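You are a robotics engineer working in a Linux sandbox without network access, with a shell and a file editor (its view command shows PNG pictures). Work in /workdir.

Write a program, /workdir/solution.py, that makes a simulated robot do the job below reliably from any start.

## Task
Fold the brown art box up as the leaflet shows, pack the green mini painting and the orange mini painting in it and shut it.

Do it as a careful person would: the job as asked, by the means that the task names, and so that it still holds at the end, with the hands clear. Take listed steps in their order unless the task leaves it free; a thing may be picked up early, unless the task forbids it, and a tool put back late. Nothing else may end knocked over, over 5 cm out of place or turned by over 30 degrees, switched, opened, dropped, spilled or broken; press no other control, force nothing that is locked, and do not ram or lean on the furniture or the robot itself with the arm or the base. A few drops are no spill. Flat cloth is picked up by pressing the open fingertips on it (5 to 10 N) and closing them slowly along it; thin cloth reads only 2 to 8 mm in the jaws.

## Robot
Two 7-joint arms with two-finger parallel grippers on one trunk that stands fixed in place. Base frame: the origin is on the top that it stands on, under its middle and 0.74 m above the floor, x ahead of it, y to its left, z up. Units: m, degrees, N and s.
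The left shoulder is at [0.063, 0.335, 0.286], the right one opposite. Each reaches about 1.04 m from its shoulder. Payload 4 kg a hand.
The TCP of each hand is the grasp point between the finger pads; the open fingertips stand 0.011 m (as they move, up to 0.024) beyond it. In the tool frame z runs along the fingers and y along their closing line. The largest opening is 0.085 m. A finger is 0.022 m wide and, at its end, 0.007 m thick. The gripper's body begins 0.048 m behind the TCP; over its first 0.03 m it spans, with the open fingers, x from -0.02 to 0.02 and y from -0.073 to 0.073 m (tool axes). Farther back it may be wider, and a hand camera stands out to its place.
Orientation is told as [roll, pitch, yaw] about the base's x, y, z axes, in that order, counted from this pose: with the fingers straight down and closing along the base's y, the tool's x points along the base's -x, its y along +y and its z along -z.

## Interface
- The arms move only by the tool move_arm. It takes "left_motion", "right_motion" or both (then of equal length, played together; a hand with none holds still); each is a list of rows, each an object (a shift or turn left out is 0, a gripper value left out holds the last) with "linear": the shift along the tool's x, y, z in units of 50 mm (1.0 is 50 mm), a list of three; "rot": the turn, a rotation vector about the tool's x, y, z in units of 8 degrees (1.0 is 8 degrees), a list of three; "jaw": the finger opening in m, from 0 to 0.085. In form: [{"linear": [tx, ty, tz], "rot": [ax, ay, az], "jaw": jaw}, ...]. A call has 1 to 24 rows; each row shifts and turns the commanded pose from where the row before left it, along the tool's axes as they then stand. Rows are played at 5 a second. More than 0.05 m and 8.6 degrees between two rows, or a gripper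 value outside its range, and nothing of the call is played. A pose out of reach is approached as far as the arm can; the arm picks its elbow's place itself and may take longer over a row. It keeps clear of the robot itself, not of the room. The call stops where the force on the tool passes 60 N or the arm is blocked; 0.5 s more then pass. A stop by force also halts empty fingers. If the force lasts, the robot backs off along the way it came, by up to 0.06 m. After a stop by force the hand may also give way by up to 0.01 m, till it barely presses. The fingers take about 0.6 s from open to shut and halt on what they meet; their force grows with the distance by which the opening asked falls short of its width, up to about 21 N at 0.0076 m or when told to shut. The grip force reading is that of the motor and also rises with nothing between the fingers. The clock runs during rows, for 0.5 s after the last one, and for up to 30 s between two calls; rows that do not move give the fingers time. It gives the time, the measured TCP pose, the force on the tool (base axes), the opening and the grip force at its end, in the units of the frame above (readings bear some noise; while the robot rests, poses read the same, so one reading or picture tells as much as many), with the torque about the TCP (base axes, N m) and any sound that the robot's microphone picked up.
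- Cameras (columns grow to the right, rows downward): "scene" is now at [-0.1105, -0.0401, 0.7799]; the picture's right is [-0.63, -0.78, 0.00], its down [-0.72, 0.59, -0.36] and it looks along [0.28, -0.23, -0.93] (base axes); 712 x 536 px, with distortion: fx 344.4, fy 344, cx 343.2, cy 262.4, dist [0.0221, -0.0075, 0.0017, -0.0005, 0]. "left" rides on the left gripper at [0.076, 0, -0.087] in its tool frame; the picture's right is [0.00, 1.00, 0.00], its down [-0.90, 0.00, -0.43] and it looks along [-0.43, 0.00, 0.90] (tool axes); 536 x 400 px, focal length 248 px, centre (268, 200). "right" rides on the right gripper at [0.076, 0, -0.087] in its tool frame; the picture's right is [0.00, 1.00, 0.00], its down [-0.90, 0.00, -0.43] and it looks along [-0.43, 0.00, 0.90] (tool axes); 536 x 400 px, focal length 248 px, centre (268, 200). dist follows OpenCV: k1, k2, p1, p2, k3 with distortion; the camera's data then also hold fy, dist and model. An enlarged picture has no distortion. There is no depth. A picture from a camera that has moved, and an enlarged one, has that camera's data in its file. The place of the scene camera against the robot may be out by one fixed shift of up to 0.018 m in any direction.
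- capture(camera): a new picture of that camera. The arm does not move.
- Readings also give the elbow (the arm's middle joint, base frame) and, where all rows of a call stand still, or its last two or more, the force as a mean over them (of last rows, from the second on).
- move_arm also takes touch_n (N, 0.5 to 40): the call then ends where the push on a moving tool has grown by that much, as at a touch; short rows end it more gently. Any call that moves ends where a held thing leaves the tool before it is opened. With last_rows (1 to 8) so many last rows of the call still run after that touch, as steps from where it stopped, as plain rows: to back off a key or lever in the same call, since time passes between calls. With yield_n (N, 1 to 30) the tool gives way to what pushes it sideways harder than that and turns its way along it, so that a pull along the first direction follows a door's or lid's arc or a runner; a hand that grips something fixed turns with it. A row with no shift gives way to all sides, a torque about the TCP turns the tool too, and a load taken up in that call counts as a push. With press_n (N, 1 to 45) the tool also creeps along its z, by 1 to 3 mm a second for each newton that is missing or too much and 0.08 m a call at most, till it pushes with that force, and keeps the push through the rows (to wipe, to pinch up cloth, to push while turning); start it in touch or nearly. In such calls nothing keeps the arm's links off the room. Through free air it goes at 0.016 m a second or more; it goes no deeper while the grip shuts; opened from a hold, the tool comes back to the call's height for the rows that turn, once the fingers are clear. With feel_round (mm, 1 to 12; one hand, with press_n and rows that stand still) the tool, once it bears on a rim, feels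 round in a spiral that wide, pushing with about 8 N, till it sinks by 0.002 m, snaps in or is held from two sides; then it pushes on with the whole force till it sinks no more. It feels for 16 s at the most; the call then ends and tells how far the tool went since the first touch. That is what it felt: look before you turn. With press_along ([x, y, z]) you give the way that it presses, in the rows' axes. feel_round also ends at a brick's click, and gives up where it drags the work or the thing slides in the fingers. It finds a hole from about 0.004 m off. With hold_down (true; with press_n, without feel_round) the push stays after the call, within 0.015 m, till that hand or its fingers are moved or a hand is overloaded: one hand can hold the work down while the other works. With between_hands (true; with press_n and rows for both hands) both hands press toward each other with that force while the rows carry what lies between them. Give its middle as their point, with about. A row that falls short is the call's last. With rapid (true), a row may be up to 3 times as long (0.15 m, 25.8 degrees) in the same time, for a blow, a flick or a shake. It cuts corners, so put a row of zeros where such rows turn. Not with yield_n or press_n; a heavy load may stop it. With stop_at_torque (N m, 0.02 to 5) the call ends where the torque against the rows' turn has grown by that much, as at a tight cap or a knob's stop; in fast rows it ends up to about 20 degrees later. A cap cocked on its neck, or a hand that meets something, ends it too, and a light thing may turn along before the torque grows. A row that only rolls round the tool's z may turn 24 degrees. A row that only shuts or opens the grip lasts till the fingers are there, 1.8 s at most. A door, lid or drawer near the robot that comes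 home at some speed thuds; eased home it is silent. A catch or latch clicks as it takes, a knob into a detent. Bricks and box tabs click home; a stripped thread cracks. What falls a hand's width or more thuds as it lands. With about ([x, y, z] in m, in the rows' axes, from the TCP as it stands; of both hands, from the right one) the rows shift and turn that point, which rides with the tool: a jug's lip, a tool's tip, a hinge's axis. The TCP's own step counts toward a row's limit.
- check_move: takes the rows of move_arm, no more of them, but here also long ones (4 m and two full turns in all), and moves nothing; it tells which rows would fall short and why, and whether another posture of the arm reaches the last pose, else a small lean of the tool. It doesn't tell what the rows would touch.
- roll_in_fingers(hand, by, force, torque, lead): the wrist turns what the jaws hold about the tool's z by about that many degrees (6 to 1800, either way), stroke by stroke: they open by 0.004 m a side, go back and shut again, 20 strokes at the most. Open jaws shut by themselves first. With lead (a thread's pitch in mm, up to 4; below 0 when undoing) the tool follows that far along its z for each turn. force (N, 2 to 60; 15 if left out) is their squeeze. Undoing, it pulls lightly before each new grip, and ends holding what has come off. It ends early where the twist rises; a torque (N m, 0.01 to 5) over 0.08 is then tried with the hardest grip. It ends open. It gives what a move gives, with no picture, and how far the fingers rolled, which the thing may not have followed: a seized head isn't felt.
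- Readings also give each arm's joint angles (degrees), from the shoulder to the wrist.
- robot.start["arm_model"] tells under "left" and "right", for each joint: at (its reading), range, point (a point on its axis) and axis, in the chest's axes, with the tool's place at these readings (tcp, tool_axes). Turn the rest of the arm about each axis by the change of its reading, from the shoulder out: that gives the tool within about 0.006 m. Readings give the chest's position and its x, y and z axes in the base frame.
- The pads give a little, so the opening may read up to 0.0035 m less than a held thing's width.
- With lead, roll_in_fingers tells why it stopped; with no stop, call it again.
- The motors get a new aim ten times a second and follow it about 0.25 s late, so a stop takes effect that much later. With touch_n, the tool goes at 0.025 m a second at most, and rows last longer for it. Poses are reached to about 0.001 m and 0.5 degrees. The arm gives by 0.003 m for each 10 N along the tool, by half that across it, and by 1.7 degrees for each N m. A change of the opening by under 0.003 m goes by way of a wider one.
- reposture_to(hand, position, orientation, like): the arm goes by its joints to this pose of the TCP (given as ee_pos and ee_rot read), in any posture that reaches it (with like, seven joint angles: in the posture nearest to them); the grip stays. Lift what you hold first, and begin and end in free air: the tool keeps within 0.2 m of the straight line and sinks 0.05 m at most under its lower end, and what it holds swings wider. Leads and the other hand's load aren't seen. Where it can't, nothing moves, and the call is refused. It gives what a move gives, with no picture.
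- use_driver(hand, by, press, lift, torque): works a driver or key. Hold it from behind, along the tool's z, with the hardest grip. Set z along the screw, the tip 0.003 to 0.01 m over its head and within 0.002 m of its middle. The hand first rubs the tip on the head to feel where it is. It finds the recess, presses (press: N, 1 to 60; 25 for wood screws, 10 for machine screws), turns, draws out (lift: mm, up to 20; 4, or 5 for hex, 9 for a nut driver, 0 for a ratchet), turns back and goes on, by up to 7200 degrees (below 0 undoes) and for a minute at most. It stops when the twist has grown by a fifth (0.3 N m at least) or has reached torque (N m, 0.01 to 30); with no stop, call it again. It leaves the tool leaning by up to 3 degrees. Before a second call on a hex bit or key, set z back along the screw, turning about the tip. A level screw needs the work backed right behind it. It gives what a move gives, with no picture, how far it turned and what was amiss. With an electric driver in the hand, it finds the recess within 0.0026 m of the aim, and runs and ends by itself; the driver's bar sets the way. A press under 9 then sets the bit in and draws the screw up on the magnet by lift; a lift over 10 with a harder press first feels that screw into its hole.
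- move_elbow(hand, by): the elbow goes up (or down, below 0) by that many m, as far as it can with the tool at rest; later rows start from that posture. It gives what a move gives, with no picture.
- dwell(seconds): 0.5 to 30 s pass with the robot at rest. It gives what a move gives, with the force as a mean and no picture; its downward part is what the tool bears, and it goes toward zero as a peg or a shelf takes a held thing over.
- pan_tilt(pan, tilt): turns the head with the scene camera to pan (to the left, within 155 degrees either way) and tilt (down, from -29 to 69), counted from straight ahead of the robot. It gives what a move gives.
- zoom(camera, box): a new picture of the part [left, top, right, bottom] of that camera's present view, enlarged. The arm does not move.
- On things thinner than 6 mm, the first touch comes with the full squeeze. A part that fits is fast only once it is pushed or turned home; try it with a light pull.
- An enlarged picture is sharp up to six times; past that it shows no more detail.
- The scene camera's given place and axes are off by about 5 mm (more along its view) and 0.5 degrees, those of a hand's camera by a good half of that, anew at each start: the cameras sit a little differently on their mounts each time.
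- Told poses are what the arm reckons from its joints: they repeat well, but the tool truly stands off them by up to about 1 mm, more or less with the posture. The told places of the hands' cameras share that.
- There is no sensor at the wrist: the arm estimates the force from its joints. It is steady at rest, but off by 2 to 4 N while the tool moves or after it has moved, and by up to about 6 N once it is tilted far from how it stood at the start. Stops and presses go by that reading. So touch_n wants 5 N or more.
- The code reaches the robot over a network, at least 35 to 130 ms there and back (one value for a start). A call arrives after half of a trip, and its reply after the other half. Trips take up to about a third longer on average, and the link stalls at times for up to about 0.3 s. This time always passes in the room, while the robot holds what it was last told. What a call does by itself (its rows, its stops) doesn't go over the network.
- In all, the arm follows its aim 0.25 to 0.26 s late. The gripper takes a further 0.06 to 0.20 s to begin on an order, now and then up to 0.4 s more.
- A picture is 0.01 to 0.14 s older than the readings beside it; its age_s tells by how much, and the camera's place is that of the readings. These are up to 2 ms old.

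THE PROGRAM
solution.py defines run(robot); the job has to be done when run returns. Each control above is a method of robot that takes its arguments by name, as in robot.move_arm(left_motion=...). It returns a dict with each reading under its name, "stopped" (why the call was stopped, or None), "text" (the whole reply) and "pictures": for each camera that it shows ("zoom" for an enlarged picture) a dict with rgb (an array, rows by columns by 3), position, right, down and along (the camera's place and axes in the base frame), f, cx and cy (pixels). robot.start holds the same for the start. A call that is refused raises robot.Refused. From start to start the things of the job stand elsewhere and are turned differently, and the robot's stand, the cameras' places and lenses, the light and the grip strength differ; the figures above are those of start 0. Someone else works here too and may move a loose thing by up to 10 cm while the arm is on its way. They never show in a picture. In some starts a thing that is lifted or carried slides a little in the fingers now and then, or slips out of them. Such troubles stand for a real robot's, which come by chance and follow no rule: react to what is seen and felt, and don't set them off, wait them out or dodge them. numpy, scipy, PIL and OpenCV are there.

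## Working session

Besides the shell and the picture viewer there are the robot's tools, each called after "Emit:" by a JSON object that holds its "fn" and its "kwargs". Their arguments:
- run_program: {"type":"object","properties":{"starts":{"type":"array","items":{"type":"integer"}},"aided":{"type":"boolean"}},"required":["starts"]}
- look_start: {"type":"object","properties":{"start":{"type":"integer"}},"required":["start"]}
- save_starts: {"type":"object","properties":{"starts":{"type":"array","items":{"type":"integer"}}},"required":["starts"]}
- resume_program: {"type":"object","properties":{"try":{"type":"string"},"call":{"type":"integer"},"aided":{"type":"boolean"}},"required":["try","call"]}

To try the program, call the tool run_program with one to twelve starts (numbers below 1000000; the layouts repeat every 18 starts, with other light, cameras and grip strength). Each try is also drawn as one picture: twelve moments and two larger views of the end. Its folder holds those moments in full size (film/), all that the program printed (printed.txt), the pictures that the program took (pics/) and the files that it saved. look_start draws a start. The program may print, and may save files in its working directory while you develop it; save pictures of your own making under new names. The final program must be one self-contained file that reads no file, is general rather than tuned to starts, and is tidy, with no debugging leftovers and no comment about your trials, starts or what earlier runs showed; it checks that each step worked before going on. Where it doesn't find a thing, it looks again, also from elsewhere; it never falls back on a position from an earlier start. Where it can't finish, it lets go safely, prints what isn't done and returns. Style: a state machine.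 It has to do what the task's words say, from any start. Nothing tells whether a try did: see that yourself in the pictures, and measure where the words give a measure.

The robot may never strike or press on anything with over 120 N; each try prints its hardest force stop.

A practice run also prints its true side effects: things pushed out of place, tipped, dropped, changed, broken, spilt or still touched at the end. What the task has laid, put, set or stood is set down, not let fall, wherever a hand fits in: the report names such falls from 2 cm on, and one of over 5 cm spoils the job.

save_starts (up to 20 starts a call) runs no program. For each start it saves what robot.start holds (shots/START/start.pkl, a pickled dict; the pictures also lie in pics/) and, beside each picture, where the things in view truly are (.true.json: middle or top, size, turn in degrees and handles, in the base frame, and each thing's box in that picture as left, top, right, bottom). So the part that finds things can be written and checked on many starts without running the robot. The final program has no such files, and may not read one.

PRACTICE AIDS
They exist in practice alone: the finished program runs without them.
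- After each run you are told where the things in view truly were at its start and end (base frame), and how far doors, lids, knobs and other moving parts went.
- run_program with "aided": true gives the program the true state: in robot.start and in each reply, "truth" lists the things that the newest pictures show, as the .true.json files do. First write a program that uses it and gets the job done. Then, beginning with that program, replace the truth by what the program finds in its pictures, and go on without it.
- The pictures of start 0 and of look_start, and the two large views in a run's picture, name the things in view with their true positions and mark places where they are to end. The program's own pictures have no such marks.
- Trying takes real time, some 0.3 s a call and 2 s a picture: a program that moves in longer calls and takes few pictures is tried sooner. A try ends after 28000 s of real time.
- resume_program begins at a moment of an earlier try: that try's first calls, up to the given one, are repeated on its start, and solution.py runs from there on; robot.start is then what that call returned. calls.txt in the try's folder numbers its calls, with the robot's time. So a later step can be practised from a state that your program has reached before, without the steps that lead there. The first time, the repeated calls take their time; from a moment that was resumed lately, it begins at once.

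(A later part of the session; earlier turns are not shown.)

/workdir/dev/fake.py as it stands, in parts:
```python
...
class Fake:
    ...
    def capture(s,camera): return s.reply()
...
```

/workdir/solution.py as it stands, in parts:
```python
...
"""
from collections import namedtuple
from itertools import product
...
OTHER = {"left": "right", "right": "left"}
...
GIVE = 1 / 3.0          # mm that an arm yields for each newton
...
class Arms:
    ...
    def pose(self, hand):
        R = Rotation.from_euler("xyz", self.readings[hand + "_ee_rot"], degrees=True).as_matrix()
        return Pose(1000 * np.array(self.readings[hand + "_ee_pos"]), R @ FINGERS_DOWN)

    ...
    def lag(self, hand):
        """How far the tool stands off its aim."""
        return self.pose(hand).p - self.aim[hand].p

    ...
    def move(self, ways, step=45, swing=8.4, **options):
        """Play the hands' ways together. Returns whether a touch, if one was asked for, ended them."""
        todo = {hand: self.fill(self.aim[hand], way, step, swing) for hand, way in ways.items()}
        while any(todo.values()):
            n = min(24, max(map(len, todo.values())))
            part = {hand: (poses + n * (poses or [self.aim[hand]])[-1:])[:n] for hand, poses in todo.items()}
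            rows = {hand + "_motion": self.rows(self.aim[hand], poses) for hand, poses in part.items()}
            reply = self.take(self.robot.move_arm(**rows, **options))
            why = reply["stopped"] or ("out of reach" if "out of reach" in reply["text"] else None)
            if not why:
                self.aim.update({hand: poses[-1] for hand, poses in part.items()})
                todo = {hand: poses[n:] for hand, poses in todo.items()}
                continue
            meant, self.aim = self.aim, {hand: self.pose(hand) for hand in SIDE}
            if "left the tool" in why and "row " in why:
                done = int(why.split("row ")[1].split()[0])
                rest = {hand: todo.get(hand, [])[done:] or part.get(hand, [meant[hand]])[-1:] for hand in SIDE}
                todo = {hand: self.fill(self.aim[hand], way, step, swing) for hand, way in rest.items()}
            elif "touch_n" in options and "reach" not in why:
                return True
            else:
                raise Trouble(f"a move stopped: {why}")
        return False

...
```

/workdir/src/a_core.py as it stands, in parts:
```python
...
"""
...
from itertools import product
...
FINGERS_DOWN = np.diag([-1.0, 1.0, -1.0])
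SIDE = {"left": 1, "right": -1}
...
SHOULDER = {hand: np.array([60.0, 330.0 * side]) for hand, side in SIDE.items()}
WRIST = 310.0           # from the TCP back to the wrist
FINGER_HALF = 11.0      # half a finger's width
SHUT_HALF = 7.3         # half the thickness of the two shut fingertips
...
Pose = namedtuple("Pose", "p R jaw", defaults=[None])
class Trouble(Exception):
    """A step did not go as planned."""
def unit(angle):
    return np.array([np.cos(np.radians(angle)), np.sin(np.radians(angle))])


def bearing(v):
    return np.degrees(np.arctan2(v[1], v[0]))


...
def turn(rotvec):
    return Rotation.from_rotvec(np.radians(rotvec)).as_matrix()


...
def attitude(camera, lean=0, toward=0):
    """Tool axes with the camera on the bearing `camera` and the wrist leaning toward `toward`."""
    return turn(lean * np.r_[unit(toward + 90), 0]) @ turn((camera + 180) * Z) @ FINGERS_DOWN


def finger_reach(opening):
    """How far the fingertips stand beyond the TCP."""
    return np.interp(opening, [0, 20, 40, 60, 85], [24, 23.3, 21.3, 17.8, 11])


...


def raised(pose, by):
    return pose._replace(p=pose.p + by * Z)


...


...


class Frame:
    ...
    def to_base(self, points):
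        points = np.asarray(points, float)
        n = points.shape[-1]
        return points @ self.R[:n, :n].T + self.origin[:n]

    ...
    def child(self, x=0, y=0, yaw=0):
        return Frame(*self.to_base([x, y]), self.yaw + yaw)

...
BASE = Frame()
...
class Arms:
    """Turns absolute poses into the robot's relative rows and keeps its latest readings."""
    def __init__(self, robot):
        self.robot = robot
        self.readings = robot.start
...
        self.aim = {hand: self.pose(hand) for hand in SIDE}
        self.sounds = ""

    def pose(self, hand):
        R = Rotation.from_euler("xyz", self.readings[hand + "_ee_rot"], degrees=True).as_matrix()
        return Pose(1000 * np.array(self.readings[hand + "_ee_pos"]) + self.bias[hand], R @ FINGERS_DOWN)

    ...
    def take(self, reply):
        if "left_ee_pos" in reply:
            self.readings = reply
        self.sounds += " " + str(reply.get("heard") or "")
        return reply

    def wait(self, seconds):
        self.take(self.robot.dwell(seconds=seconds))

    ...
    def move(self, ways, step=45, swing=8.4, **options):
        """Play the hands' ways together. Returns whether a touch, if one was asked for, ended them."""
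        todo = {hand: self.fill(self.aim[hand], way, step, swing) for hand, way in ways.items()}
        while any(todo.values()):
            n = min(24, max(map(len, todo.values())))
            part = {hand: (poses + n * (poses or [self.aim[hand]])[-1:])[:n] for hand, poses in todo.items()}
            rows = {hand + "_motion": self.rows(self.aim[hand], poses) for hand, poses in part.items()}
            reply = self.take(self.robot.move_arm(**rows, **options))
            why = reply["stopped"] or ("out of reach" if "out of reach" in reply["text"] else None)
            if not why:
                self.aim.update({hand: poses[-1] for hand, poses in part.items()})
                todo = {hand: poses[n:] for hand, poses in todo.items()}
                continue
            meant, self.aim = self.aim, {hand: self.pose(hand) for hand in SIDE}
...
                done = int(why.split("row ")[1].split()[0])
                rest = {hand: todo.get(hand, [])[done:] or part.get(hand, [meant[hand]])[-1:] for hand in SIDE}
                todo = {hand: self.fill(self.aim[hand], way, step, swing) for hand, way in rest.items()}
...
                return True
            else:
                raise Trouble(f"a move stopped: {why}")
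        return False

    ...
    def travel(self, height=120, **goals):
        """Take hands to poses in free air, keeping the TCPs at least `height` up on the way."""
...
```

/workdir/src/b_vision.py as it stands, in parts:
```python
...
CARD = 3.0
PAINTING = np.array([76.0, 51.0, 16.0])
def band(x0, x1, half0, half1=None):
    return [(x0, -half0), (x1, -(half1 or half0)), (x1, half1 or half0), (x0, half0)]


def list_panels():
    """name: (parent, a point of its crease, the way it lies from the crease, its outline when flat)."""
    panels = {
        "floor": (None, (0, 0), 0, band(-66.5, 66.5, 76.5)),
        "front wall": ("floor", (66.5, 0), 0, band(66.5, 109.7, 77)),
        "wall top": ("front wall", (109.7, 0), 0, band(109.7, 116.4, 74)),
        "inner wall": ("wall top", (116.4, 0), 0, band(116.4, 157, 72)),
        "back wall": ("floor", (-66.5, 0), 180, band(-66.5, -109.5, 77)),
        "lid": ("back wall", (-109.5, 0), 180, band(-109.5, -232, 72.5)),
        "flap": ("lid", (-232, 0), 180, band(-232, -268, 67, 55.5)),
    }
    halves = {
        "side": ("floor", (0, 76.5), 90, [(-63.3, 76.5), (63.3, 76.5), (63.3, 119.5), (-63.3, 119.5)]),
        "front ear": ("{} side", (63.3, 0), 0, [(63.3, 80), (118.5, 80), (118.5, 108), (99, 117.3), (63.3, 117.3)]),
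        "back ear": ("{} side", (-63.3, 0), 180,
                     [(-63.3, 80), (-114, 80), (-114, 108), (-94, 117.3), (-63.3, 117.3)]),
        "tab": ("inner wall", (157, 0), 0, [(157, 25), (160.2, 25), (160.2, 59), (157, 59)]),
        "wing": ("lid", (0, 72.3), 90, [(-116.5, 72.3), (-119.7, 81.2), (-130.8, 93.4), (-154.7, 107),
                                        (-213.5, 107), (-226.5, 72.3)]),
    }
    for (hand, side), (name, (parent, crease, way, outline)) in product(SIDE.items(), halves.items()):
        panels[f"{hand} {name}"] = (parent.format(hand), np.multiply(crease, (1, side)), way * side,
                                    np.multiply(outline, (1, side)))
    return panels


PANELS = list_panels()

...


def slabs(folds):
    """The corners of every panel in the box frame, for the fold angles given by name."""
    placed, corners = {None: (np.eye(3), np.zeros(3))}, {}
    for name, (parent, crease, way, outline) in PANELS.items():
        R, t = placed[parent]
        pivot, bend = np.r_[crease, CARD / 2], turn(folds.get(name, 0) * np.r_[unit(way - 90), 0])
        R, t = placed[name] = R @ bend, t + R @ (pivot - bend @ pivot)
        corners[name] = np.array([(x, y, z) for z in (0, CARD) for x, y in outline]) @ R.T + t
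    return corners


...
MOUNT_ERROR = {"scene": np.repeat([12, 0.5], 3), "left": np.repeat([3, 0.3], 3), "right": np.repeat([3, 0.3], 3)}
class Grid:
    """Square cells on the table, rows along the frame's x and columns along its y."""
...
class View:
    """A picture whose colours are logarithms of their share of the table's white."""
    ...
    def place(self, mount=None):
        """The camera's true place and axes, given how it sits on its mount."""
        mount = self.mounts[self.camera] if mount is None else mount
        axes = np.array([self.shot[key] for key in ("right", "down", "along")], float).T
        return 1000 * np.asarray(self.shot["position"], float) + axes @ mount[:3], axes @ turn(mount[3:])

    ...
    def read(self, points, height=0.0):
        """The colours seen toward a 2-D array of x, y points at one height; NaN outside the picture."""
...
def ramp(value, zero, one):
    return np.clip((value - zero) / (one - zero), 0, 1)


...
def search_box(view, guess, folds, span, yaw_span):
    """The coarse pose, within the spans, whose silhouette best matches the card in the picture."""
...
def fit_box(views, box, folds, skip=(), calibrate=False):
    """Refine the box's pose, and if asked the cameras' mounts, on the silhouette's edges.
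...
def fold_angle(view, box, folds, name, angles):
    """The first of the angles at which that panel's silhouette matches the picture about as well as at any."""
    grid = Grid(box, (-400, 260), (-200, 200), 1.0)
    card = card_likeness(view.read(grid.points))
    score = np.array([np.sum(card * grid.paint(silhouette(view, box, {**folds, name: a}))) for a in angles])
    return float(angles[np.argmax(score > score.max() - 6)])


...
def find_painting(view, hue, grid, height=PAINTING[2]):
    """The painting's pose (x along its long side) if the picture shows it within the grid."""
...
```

```bash
cd /workdir; python3 - <<'E'
import re
p='src/a_core.py'; s=open(p).read()
s=s.replace("from collections import namedtuple","from collections import Counter, namedtuple")
s=s.replace('''def raised(pose, by):
    return pose._replace(p=pose.p + by * Z)
''','''def tip_sag(R):
    """How far the lowest corner of the shut fingertips lies under their middle."""
    return abs(R[2, 0]) * FINGER_HALF + abs(R[2, 1]) * SHUT_HALF


def raised(pose, by):
    return pose._replace(p=pose.p + by * Z)


def gap(points, blocks):
    """The least distance between the points and the blocks, each given by its two far corners."""
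    low, high = np.moveaxis(np.array(blocks, float), 1, 0)
    outside = np.maximum(np.maximum(low - points[:, None], points[:, None] - high), 0)
    return np.linalg.norm(outside, axis=2).min(initial=np.inf)


def hand_gap(pose, points):
    """The least distance between the points and a gripper, with its camera and wrist, at that pose."""
    half, tip = pose.jaw / 2, finger_reach(pose.jaw)
    parts = [(-11, 11, half + 12, tip - 30, tip), (-18, 18, half + 32, -48, tip - 30), (-22, 22, 73, -85, -48),
             (-53, 53, 50, -WRIST, -80), (30, 100, 21, -170, -80)]
    return gap((points - pose.p) @ pose.R, [((x0, -y, z0), (x1, y, z1)) for x0, x1, y, z0, z1 in parts])
''')
s=s.replace('''        self.readings = robot.start
        self.aim =''','''        self.readings = robot.start
        self.bias = {hand: np.zeros(3) for hand in SIDE}
        self.carrying = False
        self.aim =''')
s=s.replace('''Pose(1000 * np.array(self.readings[hand + "_ee_pos"]), R @ FINGERS_DOWN)''','''Pose(1000 * np.array(self.readings[hand + "_ee_pos"]) + self.bias[hand], R @ FINGERS_DOWN)''')
s=s.replace('''            if "left the tool" in why and "row " in why:''','''            if "left the tool" in why and "row " in why and not self.carrying:''')
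s=s.replace('''            elif "touch_n" in options and "reach" not in why:''','''            elif "touch_n" in options and "reach" not in why and "left the tool" not in why:''')
open(p,'w').write(s)
p='src/b_vision.py'; s=open(p).read()
s=s.replace("band(116.4, 157, 71)","band(116.4, 157, 72)")
s=s.replace("(118, 80), (118, 108)","(118.5, 80), (118.5, 108)").replace("(-113.5, 80), (-113.5, 108)","(-114, 80), (-114, 108)")
s=s.replace("(-120.5, 80.5), (-131.5, 92.5)","(-119.7, 81.2), (-130.8, 93.4)")
open(p,'w').write(s)
E
cat > src/c_bench.py <<'E'
# ---------------------------------------------------------------- looking at the work

REST = {"left": BASE.tip(400, 380, 250, attitude(0), 85), "right": BASE.tip(420, -560, 250, attitude(0), 85)}
POSTS = [((0, 0), 62), (SHOULDER["left"], 52), (SHOULDER["right"], 52)]
CLUTTER_HEIGHT = 60.0


def painting_points(painting):
    return painting.to_base(np.array(list(product((-0.5, 0, 0.5), repeat=2))) * PAINTING[:2])


def at_heights(points, heights):
    return np.array([(x, y, z) for z in heights for x, y in points]).reshape(-1, 3)


class Bench:
    """Knows where the table, the box and the paintings are, and keeps that up to date by looking."""

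    def __init__(self, robot):
        self.robot, self.arms = robot, Arms(robot)
        self.mounts = {camera: np.zeros(6) for camera in MOUNT_ERROR}
        self.box, self.folds, self.paintings, self.packed = None, {}, {}, []
        self.front_edge = self.right_edge = None
        self.clutter = np.empty((0, 2))
        self.posts = np.array([middle + radius * unit(a) for middle, radius in POSTS for a in range(0, 360, 20)])

    def look(self, camera):
        shot = dict(self.arms.take(self.robot.capture(camera=camera))["pictures"][camera])
        shot["position"] = np.asarray(shot["position"], float) + self.arms.bias.get(camera, 0) / 1000
        return View(camera, shot, self.mounts)

    def look_down(self, hand, x, y, camera):
        """A picture by a hand's camera from high over a point of the table, or as near it as is handy."""
        arm = np.array([x, y]) - SHOULDER[hand]
        lean = np.degrees(np.arcsin(max(0, 285 - np.linalg.norm(arm)) / 334))
        arm *= min(1, 690 / np.linalg.norm(arm))
        self.arms.travel(190, **{hand: BASE.tip(*SHOULDER[hand] + arm, 220, attitude(camera, lean, bearing(arm)), 85)})
        return self.look(hand)

    def rest(self, *hands):
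        self.arms.travel(200, **{hand: REST[hand] for hand in hands})

    def standby(self, camera):
        """The left hand's waiting place beside the box."""
        return BASE.tip(340, self.box.y + 260, 150, attitude(camera))

    def withdraw(self, height=130):
        """Lift both hands straight off the work and take the left one aside."""
        aim = self.arms.aim
        self.arms.move({hand: [raised(aim[hand], max(0, height - aim[hand].p[2]))._replace(jaw=None)]
                        for hand in SIDE})
        if aim["left"].p[1] < self.box.y + 230:
            self.arms.travel(height, left=self.standby(bearing(aim["left"].R[:, 0])))

    def fit(self, views, skip=(), calibrate=False):
        """The box's pose from the views, searched for more widely if it is not where it was; or None."""
        for span, yaw_span in ((0, 0), (40, 9), (160, 45)):
            guess = search_box(views[0], self.box, self.folds, span, yaw_span) if span else self.box
            box, agreement = fit_box(views, guess, self.folds, skip)
            if calibrate and agreement > 0.25:
                box, agreement = fit_box(views, box, self.folds, skip, calibrate)
            if agreement > 0.6:
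                return box
        return None

    def inspect(self, x=0, panels=None):
        """Find the box anew from over its point x, and measure the folds of the panels (name: range)."""
        panels = panels or {}
        unsure = [name for name in PANELS if lineage(name) & set(panels)]
        self.withdraw()
        for camera, y in ((-90, 10), (90, -10), (0, 0)):
            view = self.look_down("right", *self.box.to_base([x, y]), self.box.yaw + camera)
            for _ in range(2):
                box = self.fit([view], unsure)
                for name, (low, high) in panels.items():
                    self.folds[name] = fold_angle(view, box or self.box, self.folds, name, np.arange(low, high + 1))
                if box:
                    self.box = box
                    return view
        raise Trouble("the box was not found")

    def find_loose(self, hue):
        """Search the table for a painting, from one viewpoint after another."""
        grid = Grid(BASE, (-60, self.front_edge + 20), (self.right_edge - 20, 400), 2.0)
        for y in (None, -200, 100, -450, -650):
            view = self.look("scene") if y is None else self.look_down("right", 370, y, 0)
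            found = find_painting(view, hue, grid) or find_painting(self.look("scene"), hue, grid)
            if found:
                self.paintings[hue] = found
                return found
            self.rest("left")
        raise Trouble(f"the {hue} painting was not found")

    def obstacles(self, but):
        """Points on everything that a hand must keep clear of, but for one painting."""
        points = [at_heights(self.clutter, (20, CLUTTER_HEIGHT)), at_heights(self.posts, range(10, 340, 30))]
        points += [at_heights(painting_points(painting), [PAINTING[2]])
                   for hue, painting in self.paintings.items() if hue != but and hue not in self.packed]
        for corners in slabs(self.folds).values():
            if corners[:, 2].max() > 3 * CARD:
                points += [self.box.to_base(np.linspace(a, b, 9)) for a, b in zip(corners, np.roll(corners, 1, 0))]
        return np.concatenate(points)


E
python3 - <<'E'
p='/workdir/src/b_vision.py'; s=open(p).read()
s=s.replace('''def slabs(folds):''','''def lineage(name):
    """A panel and all those between it and the floor."""
    return {name} | lineage(PANELS[name][0]) if name else set()


def slabs(folds):''')
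open(p,'w').write(s)
E
```

```text
(no output)
```

```bash
cd /workdir; cat > src/d_fold.py <<'E'
# ---------------------------------------------------------------- folding

Hold = namedtuple("Hold", "hand x y R")
Crease = namedtuple("Crease", "hand hinge length hold squeeze tilt", defaults=[12, 0])

SIDE_HOLD = {hand: Hold(hand, 10, 44 * side, attitude(80 * side, 17, 80 * side)) for hand, side in SIDE.items()}
BACK_HOLD = Hold("left", -40, 0, attitude(180, 26, 180))
MIDDLE_HOLD = Hold("right", 8, -10, attitude(-45, 36, -45))

# The panels that are lifted off the table by their free edge; each hinge's x points at that edge.
CREASES = {
    "left side": Crease("left", (0, 76.5, 90), 43, SIDE_HOLD["right"], 10),
    "right side": Crease("right", (0, -76.5, -90), 43, SIDE_HOLD["left"], 9),
    "flap": Crease("left", (-232, 0, 180), 36, Hold("right", -140, 0, attitude(0, 22, 0))),
    "left wing": Crease("left", (-175, 72.3, 90), 34.7, Hold("right", -160, -35, attitude(-45, 25, -35))),
    "right wing": Crease("right", (-168, -72.3, -90), 34.7, Hold("left", -175, 36, attitude(80, 17, 80)), 9, -22),
}

# Rolling the front wall up: its angle, the inner wall's bend, the finger's place on that and the hand's lean.
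CURL = [(0, 0, 35, 26), (15, 5, 35, 26), (30, 10, 35, 26), (45, 12, 35, 26), (60, 12, 33, 26), (75, 12, 30, 26),
        (88, 15, 25, 26), (89, 35, 22, 26), (89, 55, 20, 27), (89, 75, 18, 29), (89, 95, 18, 32),
        (89, 110, 18, 35), (89, 125, 18, 37), (89, 135, 18, 38)]
# Shutting the jaws over the front wall and the inner wall: the hand's lean and its opening.
GATHER = [(48, 70), (48, 58), (48, 48), (42, 44), (36, 41), (28, 37), (20, 33), (14, 30), (8, 27), (0, 24)]
# Rocking the inner wall home: the hand's lean, the opening expected and the opening asked for.
ROCK = [(-5, 21, 21), (-10, 18, 18), (-10, 16, 10), (-6, 14, 6), (-3, 12, 2), (0, 10, 0), (3, 10, 0), (0, 10, 0),
        (-3, 10, 4), (0, 10, 6)]
# Pushing the upright lid over: its slope and the finger's distance from its hinge.
TIP_OVER = [(80, 98), (75, 90), (70, 80), (65, 70), (60, 60), (55, 52), (50, 45), (45, 40), (40, 36)]

FRONT_HINGE, BACK_HINGE, LID_HINGE = np.array([(66.5, 1.5), (-66.5, 1.5), (-66.5, 44.5)])
WALL_MIDDLE = 63.2


class Folder(Bench):
    """The motions that move, fold and shut the box. Card springs back, so folds are overbent and held a while."""

    def on_card(self, hold, above):
        return self.box.tip(hold.x, hold.y, CARD + tip_sag(hold.R) + above, hold.R)

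    def approach(self, left=None, right=None, height=110):
        """Bring the hands to the box, the left one last and already turned, so that they cannot meet."""
        goals = {"right": right} if right else {}
        if left:
            goals["left"] = self.standby(bearing(left.R[:, 0]))
        self.arms.travel(height, **goals)
        if left:
            self.arms.travel(height, left=left)

    def press(self, hold, force):
        """Pin the card to the table with shut fingers that already stand over the place."""
        self.arms.go(hold.hand, self.on_card(hold, 2), *[self.on_card(hold, -force * GIVE * k) for k in (0.4, 0.7, 1)])
        if not 0.4 < self.arms.lag(hold.hand)[2] / (force * GIVE) < 1.6:
            raise Trouble("the card was not felt where it should lie")

    def drag(self, shift):
        """Slide the flat blank along under a fingertip, which slips ahead of it a little."""
        x, y = (20, 0) - 0.15 * shift @ self.box.R[:2, :2]
        arm = self.box.to_base([x, y]) + np.minimum(0, shift * (1, 0)) - SHOULDER["right"]
        lean = np.clip((330 - np.linalg.norm(arm)) / 5, 0, 35)
        hold = Hold("right", x, y, attitude(-90 - self.box.yaw, lean, -self.box.yaw))
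        self.arms.travel(60, right=self.on_card(hold, 30))
        self.press(hold, 13)
        end = self.arms.aim["right"]._replace(p=self.arms.aim["right"].p + np.r_[1.1 * shift, 0])
        self.arms.go("right", end, step=12)
        self.arms.go("right", raised(end, 40))

    def swing(self, angle):
        """Turn the flat blank about its lid by nudging the edge of a front ear."""
        def finger(share, clearance, height=0.0):
            return swung(self.box, share * angle).tip(80, -np.sign(angle) * (117.3 + SHUT_HALF + clearance),
                                                      tip_sag(R) + 0.3 + height, R)

        arm = self.box.to_base([80, -np.sign(angle) * 125]) - SHOULDER["right"]
        R = attitude(0, np.clip((330 - np.linalg.norm(arm)) / 5, 0, 35), 0)
        self.arms.travel(60, right=finger(0, 8, 25))
        self.arms.go("right", finger(0, 8), finger(0, 3), step=12)
        self.arms.go("right", *[finger(share, 0) for share in np.linspace(0, 1, 6)], step=8)
        self.arms.go("right", finger(1, 6), finger(1, 6, 40))

    def crease(self, name, over, extra):
        """Lift a flat panel by its edge, get behind it and bend it to the angle `over` and `extra` mm more."""
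        hand, hinge, length, hold, squeeze, tilt = CREASES[name]
        frame, go = self.box.child(*hinge), self.arms.go

        def finger(x, z, lean=0):
            R = turn(tilt * X) @ attitude(0, lean)
            return frame.tip(x, 0, z + 6.5 * abs(unit(tilt)[1]), R, inner_edge=True)

        def on_edge(angle):
            along, up = unit(angle), unit(angle + 90)
            return finger(*length * along - (0, 0.5) - squeeze * (1, 0.7)[0] * np.multiply(
                along - min(angle / 80, 0.3) * up, (1, 0.7)))

        def on_back(angle, radius, depth=0):
            point = (0, 1.5) + radius * unit(angle) + (1.5 - depth) * unit(angle - 90)
            return finger(*point, np.clip((angle - 60) / 3, 0, 15))

        self.approach(**{hand: finger(length + 8, 60), hold.hand: self.on_card(hold, 60)})
        self.press(hold, 40)
        if self.folds.get(name, 0) < 15:
            go(hand, finger(length + 8, 8))
            go(hand, finger(length + 8, -0.5), finger(length - squeeze, -0.5), step=5)
            for angles in np.array_split(np.arange(5, 56, 5), 2):
                go(hand, *map(on_edge, angles))
            go(hand, finger(0.6 * length + 4, 0.8 * length), finger(length + 6, 0.6 * length), step=15)
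        sweep = [finger(length * unit(a)[0] - 1, max(3, length * unit(a)[1] - 11)) for a in range(25, 66, 10)]
        bend = [on_back(a, length - 10) for a in range(78, min(143, int(over)), 8)]
        go(hand, finger(length + 6, 3), step=15)
        go(hand, *sweep, *bend, on_back(over, length - 7), on_back(over, length - 7, extra))
        self.arms.wait(5)
        go(hand, *bend[::-1], finger(length - 10, 70))

    def fold_ears(self, hand, ends):
        """Sweep ears (+1 front, -1 back) inward and squeeze them against their side wall."""
        def jaws(x, y, opening, z=24):
            return self.box.tip(x * end, (y + opening / 2) * SIDE[hand], z, attitude(0, lean), opening)

        def on_ear(angle, radius=33, opening=52, z=24):
            cos, sin = unit(angle)
            allowance = 18 * np.tan(np.radians(lean)) * ramp(angle, 120, 90)
            return jaws(63.3 + FINGER_HALF + radius * cos + 1.5 * sin + allowance,
                        76.5 - radius * sin + 1.5 * cos + 12.5 * ramp(angle, 100, 80), opening, z)

        hold = SIDE_HOLD[OTHER[hand]]
        for end in ends:
            lean = 18 if (hand, end) == ("right", -1) else 0
            if end == ends[0]:
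                self.approach(**{hand: on_ear(-52, z=70), hold.hand: self.on_card(hold, 60)})
                self.press(hold, 24)
            sweep = [on_ear(a) for a in range(-40, 81, 15)] + [on_ear(92, 33, 48), on_ear(104, 34, 44)]
            squeeze = [jaws(50.3, 79.5 - opening, opening) for opening in (35, 30, 25, 21, 16, 16)]
            self.arms.go(hand, on_ear(-52, z=70), on_ear(-52))
            self.arms.go(hand, *sweep, on_ear(115, 36, 44), jaws(50.3, 45, 41), *squeeze)
            self.arms.wait(4)
            self.arms.go(hand, jaws(50.3, 63.5, 16, 70), step=12)

    def curl_front(self):
        """From under its overhanging end, roll the front wall up and the inner wall over it."""
        def finger(wall, bend, radius, lean):
            hinge = FRONT_HINGE + 43.2 * unit(wall) + 6.7 * unit(wall + min(90, 0.8 * bend))
            out = unit(wall + bend - 90)
            x, z = hinge + radius * unit(wall + bend) + out * (1.5 + FINGER_HALF * abs(out @ unit(-lean)))
            return self.box.tip(x, -15, z, attitude(0, lean))

        before = self.box.tip(182, -15, 40, attitude(0, 35))
        self.approach(self.on_card(BACK_HOLD, 60), before)
        self.press(BACK_HOLD, 32)
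        self.arms.go("right", raised(before, -60))
        self.arms.go("right", finger(-16, 0, 35, 26), step=15)
        self.arms.go("right", *[finger(*stage) for stage in CURL], step=8)
        self.arms.wait(3)
        self.arms.go("right", *[finger(*stage) for stage in CURL[-2:-7:-1]],
                     self.box.tip(80, 0, 120, attitude(0, 20)), step=12)

    def astride_front(self, z, opening, box=None):
        return (box or self.box).tip(WALL_MIDDLE, 0, z, attitude(-90), opening)

    def gather_front(self):
        """Take the curled front wall and inner wall between the jaws and shut them on each other."""
        def outer_tip_at(x, z, lean, opening):
            x, z = (x, z) - opening / 2 * unit(-lean)
            return self.box.tip(x, 0, z, attitude(-90, lean), opening)

        self.approach(self.on_card(BACK_HOLD, 60), outer_tip_at(135, 45, 45, 85), 130)
        self.press(BACK_HOLD, 32)
        self.arms.go("right", outer_tip_at(105, 18, 45, 85))
        self.arms.go("right", outer_tip_at(68.3, 22, 48, 85), step=10)
        self.arms.go("right", *[outer_tip_at(68.3, 22, *stage) for stage in GATHER], swing=4)
        for lean, opening, jaw in ROCK:
            pose = outer_tip_at(*(68, 45) - 26 * unit(90 - lean), lean, opening)._replace(jaw=jaw)
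            self.arms.go("right", pose, pose, swing=3)
        self.arms.go("right", self.astride_front(22, 30))

    def click_tabs(self):
        """Pinch the double wall and push it down; returns whether the tabs were heard to click."""
        self.arms.sounds = ""
        self.arms.go("right", self.astride_front(22, 30))
        self.pinch_front(22)
        self.arms.go("right", self.astride_front(9, 9)._replace(jaw=0), step=1.5)
        self.arms.go("right", self.astride_front(22, 9)._replace(jaw=None))
        self.arms.go("right", self.astride_front(22, 25))
        self.arms.go("right", self.astride_front(60, 25))
        self.arms.go("right", self.box.tip(62, 0, 60, attitude(-90)))
        self.arms.go("right", self.box.tip(62, 0, 49, attitude(-90)))
        self.arms.go("right", self.box.tip(62, 0, 37, attitude(-90)), step=3)
        return "click" in self.arms.sounds

    def pinch_front(self, z):
        self.arms.go("right", self.astride_front(z, 9)._replace(jaw=0))
        if not 6 < self.arms.opening("right") < 15:
            raise Trouble("the front wall was not felt between the fingers")

    def slide(self, goal):
        """Slide the tray over the table by its front wall."""
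        self.arms.travel(100, right=self.astride_front(70, 30))
        self.arms.go("right", self.astride_front(18, 30))
        self.pinch_front(18)
        self.arms.go("right", self.astride_front(18, 9, goal)._replace(jaw=0), step=12, swing=3)
        self.box = goal
        self.arms.go("right", self.astride_front(18, 30))
        self.arms.go("right", self.astride_front(70, 30))

    def lift_back(self):
        """Draw the lid up by its flap, which bends the back wall's crease rather than the lid's."""
        def on_flap(angle, opening, out=0):
            lean = max(0, angle + max(70, 90 - angle / 2) - 90)
            x, z = BACK_HINGE + 165.5 * unit(180 - angle) + (12 + out) * unit(90 - lean)
            return self.box.tip(x, 30, z, attitude(90, lean), opening)

        self.arms.go("left", on_flap(0, 70, 50), on_flap(0, 70))
        self.arms.go("left", on_flap(0, 3)._replace(jaw=0))
        if not 1.5 < self.arms.opening("left") < 8:
            raise Trouble("the flap was not felt between the fingers")
        angles = [*range(3, 25, 3), *range(28, 69, 4)]
        self.arms.go("left", *[on_flap(angle, 3)._replace(jaw=0) for angle in angles])
        self.arms.wait(3)
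        self.arms.go("left", *[on_flap(angle, 3)._replace(jaw=0) for angle in range(64, 35, -4)])
        self.arms.go("left", on_flap(36, 40))
        self.arms.go("left", on_flap(36, 40, 45), self.box.tip(-255, 20, 150, attitude(90)))

    def behind_lid(self, angle, camera, y, below=25):
        """Shut fingers just behind the lid's upper edge, with the back wall at that angle."""
        x, z = BACK_HINGE + 166 * unit(180 - angle)
        return self.box.tip(x - 1.5 - (FINGER_HALF if camera == 180 else SHUT_HALF), y, z - below, attitude(camera))

    def stand_back(self):
        """Raise the back wall, with the lid, till it stands against the ears."""
        flat = self.folds.get("back wall", 0) < 18
        first = self.box.tip(-232, 30, 70, attitude(90), 70) if flat else self.box.tip(-255, 20, 150, attitude(90))
        self.approach(first, self.on_card(MIDDLE_HOLD, 60), 110 if flat else 160)
        self.press(MIDDLE_HOLD, 28)
        if flat:
            self.lift_back()
        self.arms.go("left", self.box.tip(-255, 20, 45, attitude(90)))
        self.arms.go("left", *[self.behind_lid(angle, 90, 20) for angle in range(25, 101, 5)])
        self.arms.wait(4)
        self.arms.go("left", *[self.behind_lid(angle, 90, 20) for angle in (85, 70, 50, 40)],
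                     self.behind_lid(40, 90, 20, -70))

    def shut_lid(self):
        """The left hand lowers the lid while the right one steers the flap in behind the front wall."""
        def on_wall(above):
            return self.box.tip(72.1, 0, 43.3 + above, attitude(0, 35))

        def on_lid(slope, radius=36, depth=0):
            x, z = LID_HINGE + radius * unit(slope) + (1.5 - depth) * unit(slope + 90)
            return self.box.tip(x - FINGER_HALF, 0, z, attitude(180))

        def tucker(x, z):
            return self.box.tip(x, 0, z, attitude(0, 15), inner_edge=True)

        def on_flap(slope, bend, radius=23, out=0):
            x, z = LID_HINGE + 122.5 * unit(slope) + radius * unit(slope - bend) + (1.5 + out) * unit(slope - bend + 90)
            return tucker(x, max(z, 50))

        go, move = self.arms.go, self.arms.move
        self.approach(self.box.tip(-215, 0, 180, attitude(180)), on_wall(35), 170)
        move({"left": [self.box.tip(-215, 0, 85, attitude(180))], "right": [on_wall(4)]})
        go("right", on_wall(-7), step=3)
        go("left", *[self.behind_lid(angle, 180, 0, 22) for angle in range(40, 96, 5)])
        go("left", *[on_lid(*stage) for stage in TIP_OVER])
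        go("right", on_wall(10), tucker(95, 60), tucker(95, 110), step=10)
        go("left", on_lid(34, depth=0.5), on_lid(28, depth=1))
        go("right", on_flap(28, 50, 25, 5), on_flap(28, 60), step=10)
        go("right", *[on_flap(28, bend) for bend in range(65, 106, 5)])
        slopes = range(27, 10, -1)
        move({"left": [on_lid(slope, depth=1.5 if slope > 17 else 2) for slope in slopes],
              "right": [on_flap(slope, 105 - 1.5 * max(0, 18 - slope)) for slope in slopes]})
        go("right", tucker(75, 52), tucker(80, 80), step=10)
        go("left", on_lid(5, depth=2), on_lid(0, depth=3), step=1)
        if self.arms.lag("left")[2] > 5:
            raise Trouble("the lid did not go down")
        go("right", tucker(45, 70), tucker(45, 55), step=10)
        go("right", tucker(45, 44), step=2)
        self.arms.wait(4)
        move({"left": [on_lid(0, depth=-30)], "right": [tucker(45, 80)]}, step=8)


E
python3 - <<'E'
p='/workdir/src/d_fold.py'; s=open(p).read()
s=s.replace('''            along, up = unit(angle), unit(angle + 90)
            return finger(*length * along - (0, 0.5) - squeeze * (1, 0.7)[0] * np.multiply(
                along - min(angle / 80, 0.3) * up, (1, 0.7)))
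''','''            push = (min(angle / 80, 0.3) * unit(angle + 90) - unit(angle)) * (squeeze, 0.7 * squeeze)
            return finger(*length * unit(angle) + push - (0, 0.5))
''')
open(p,'w').write(s)
E
```

```text
(no output)
```

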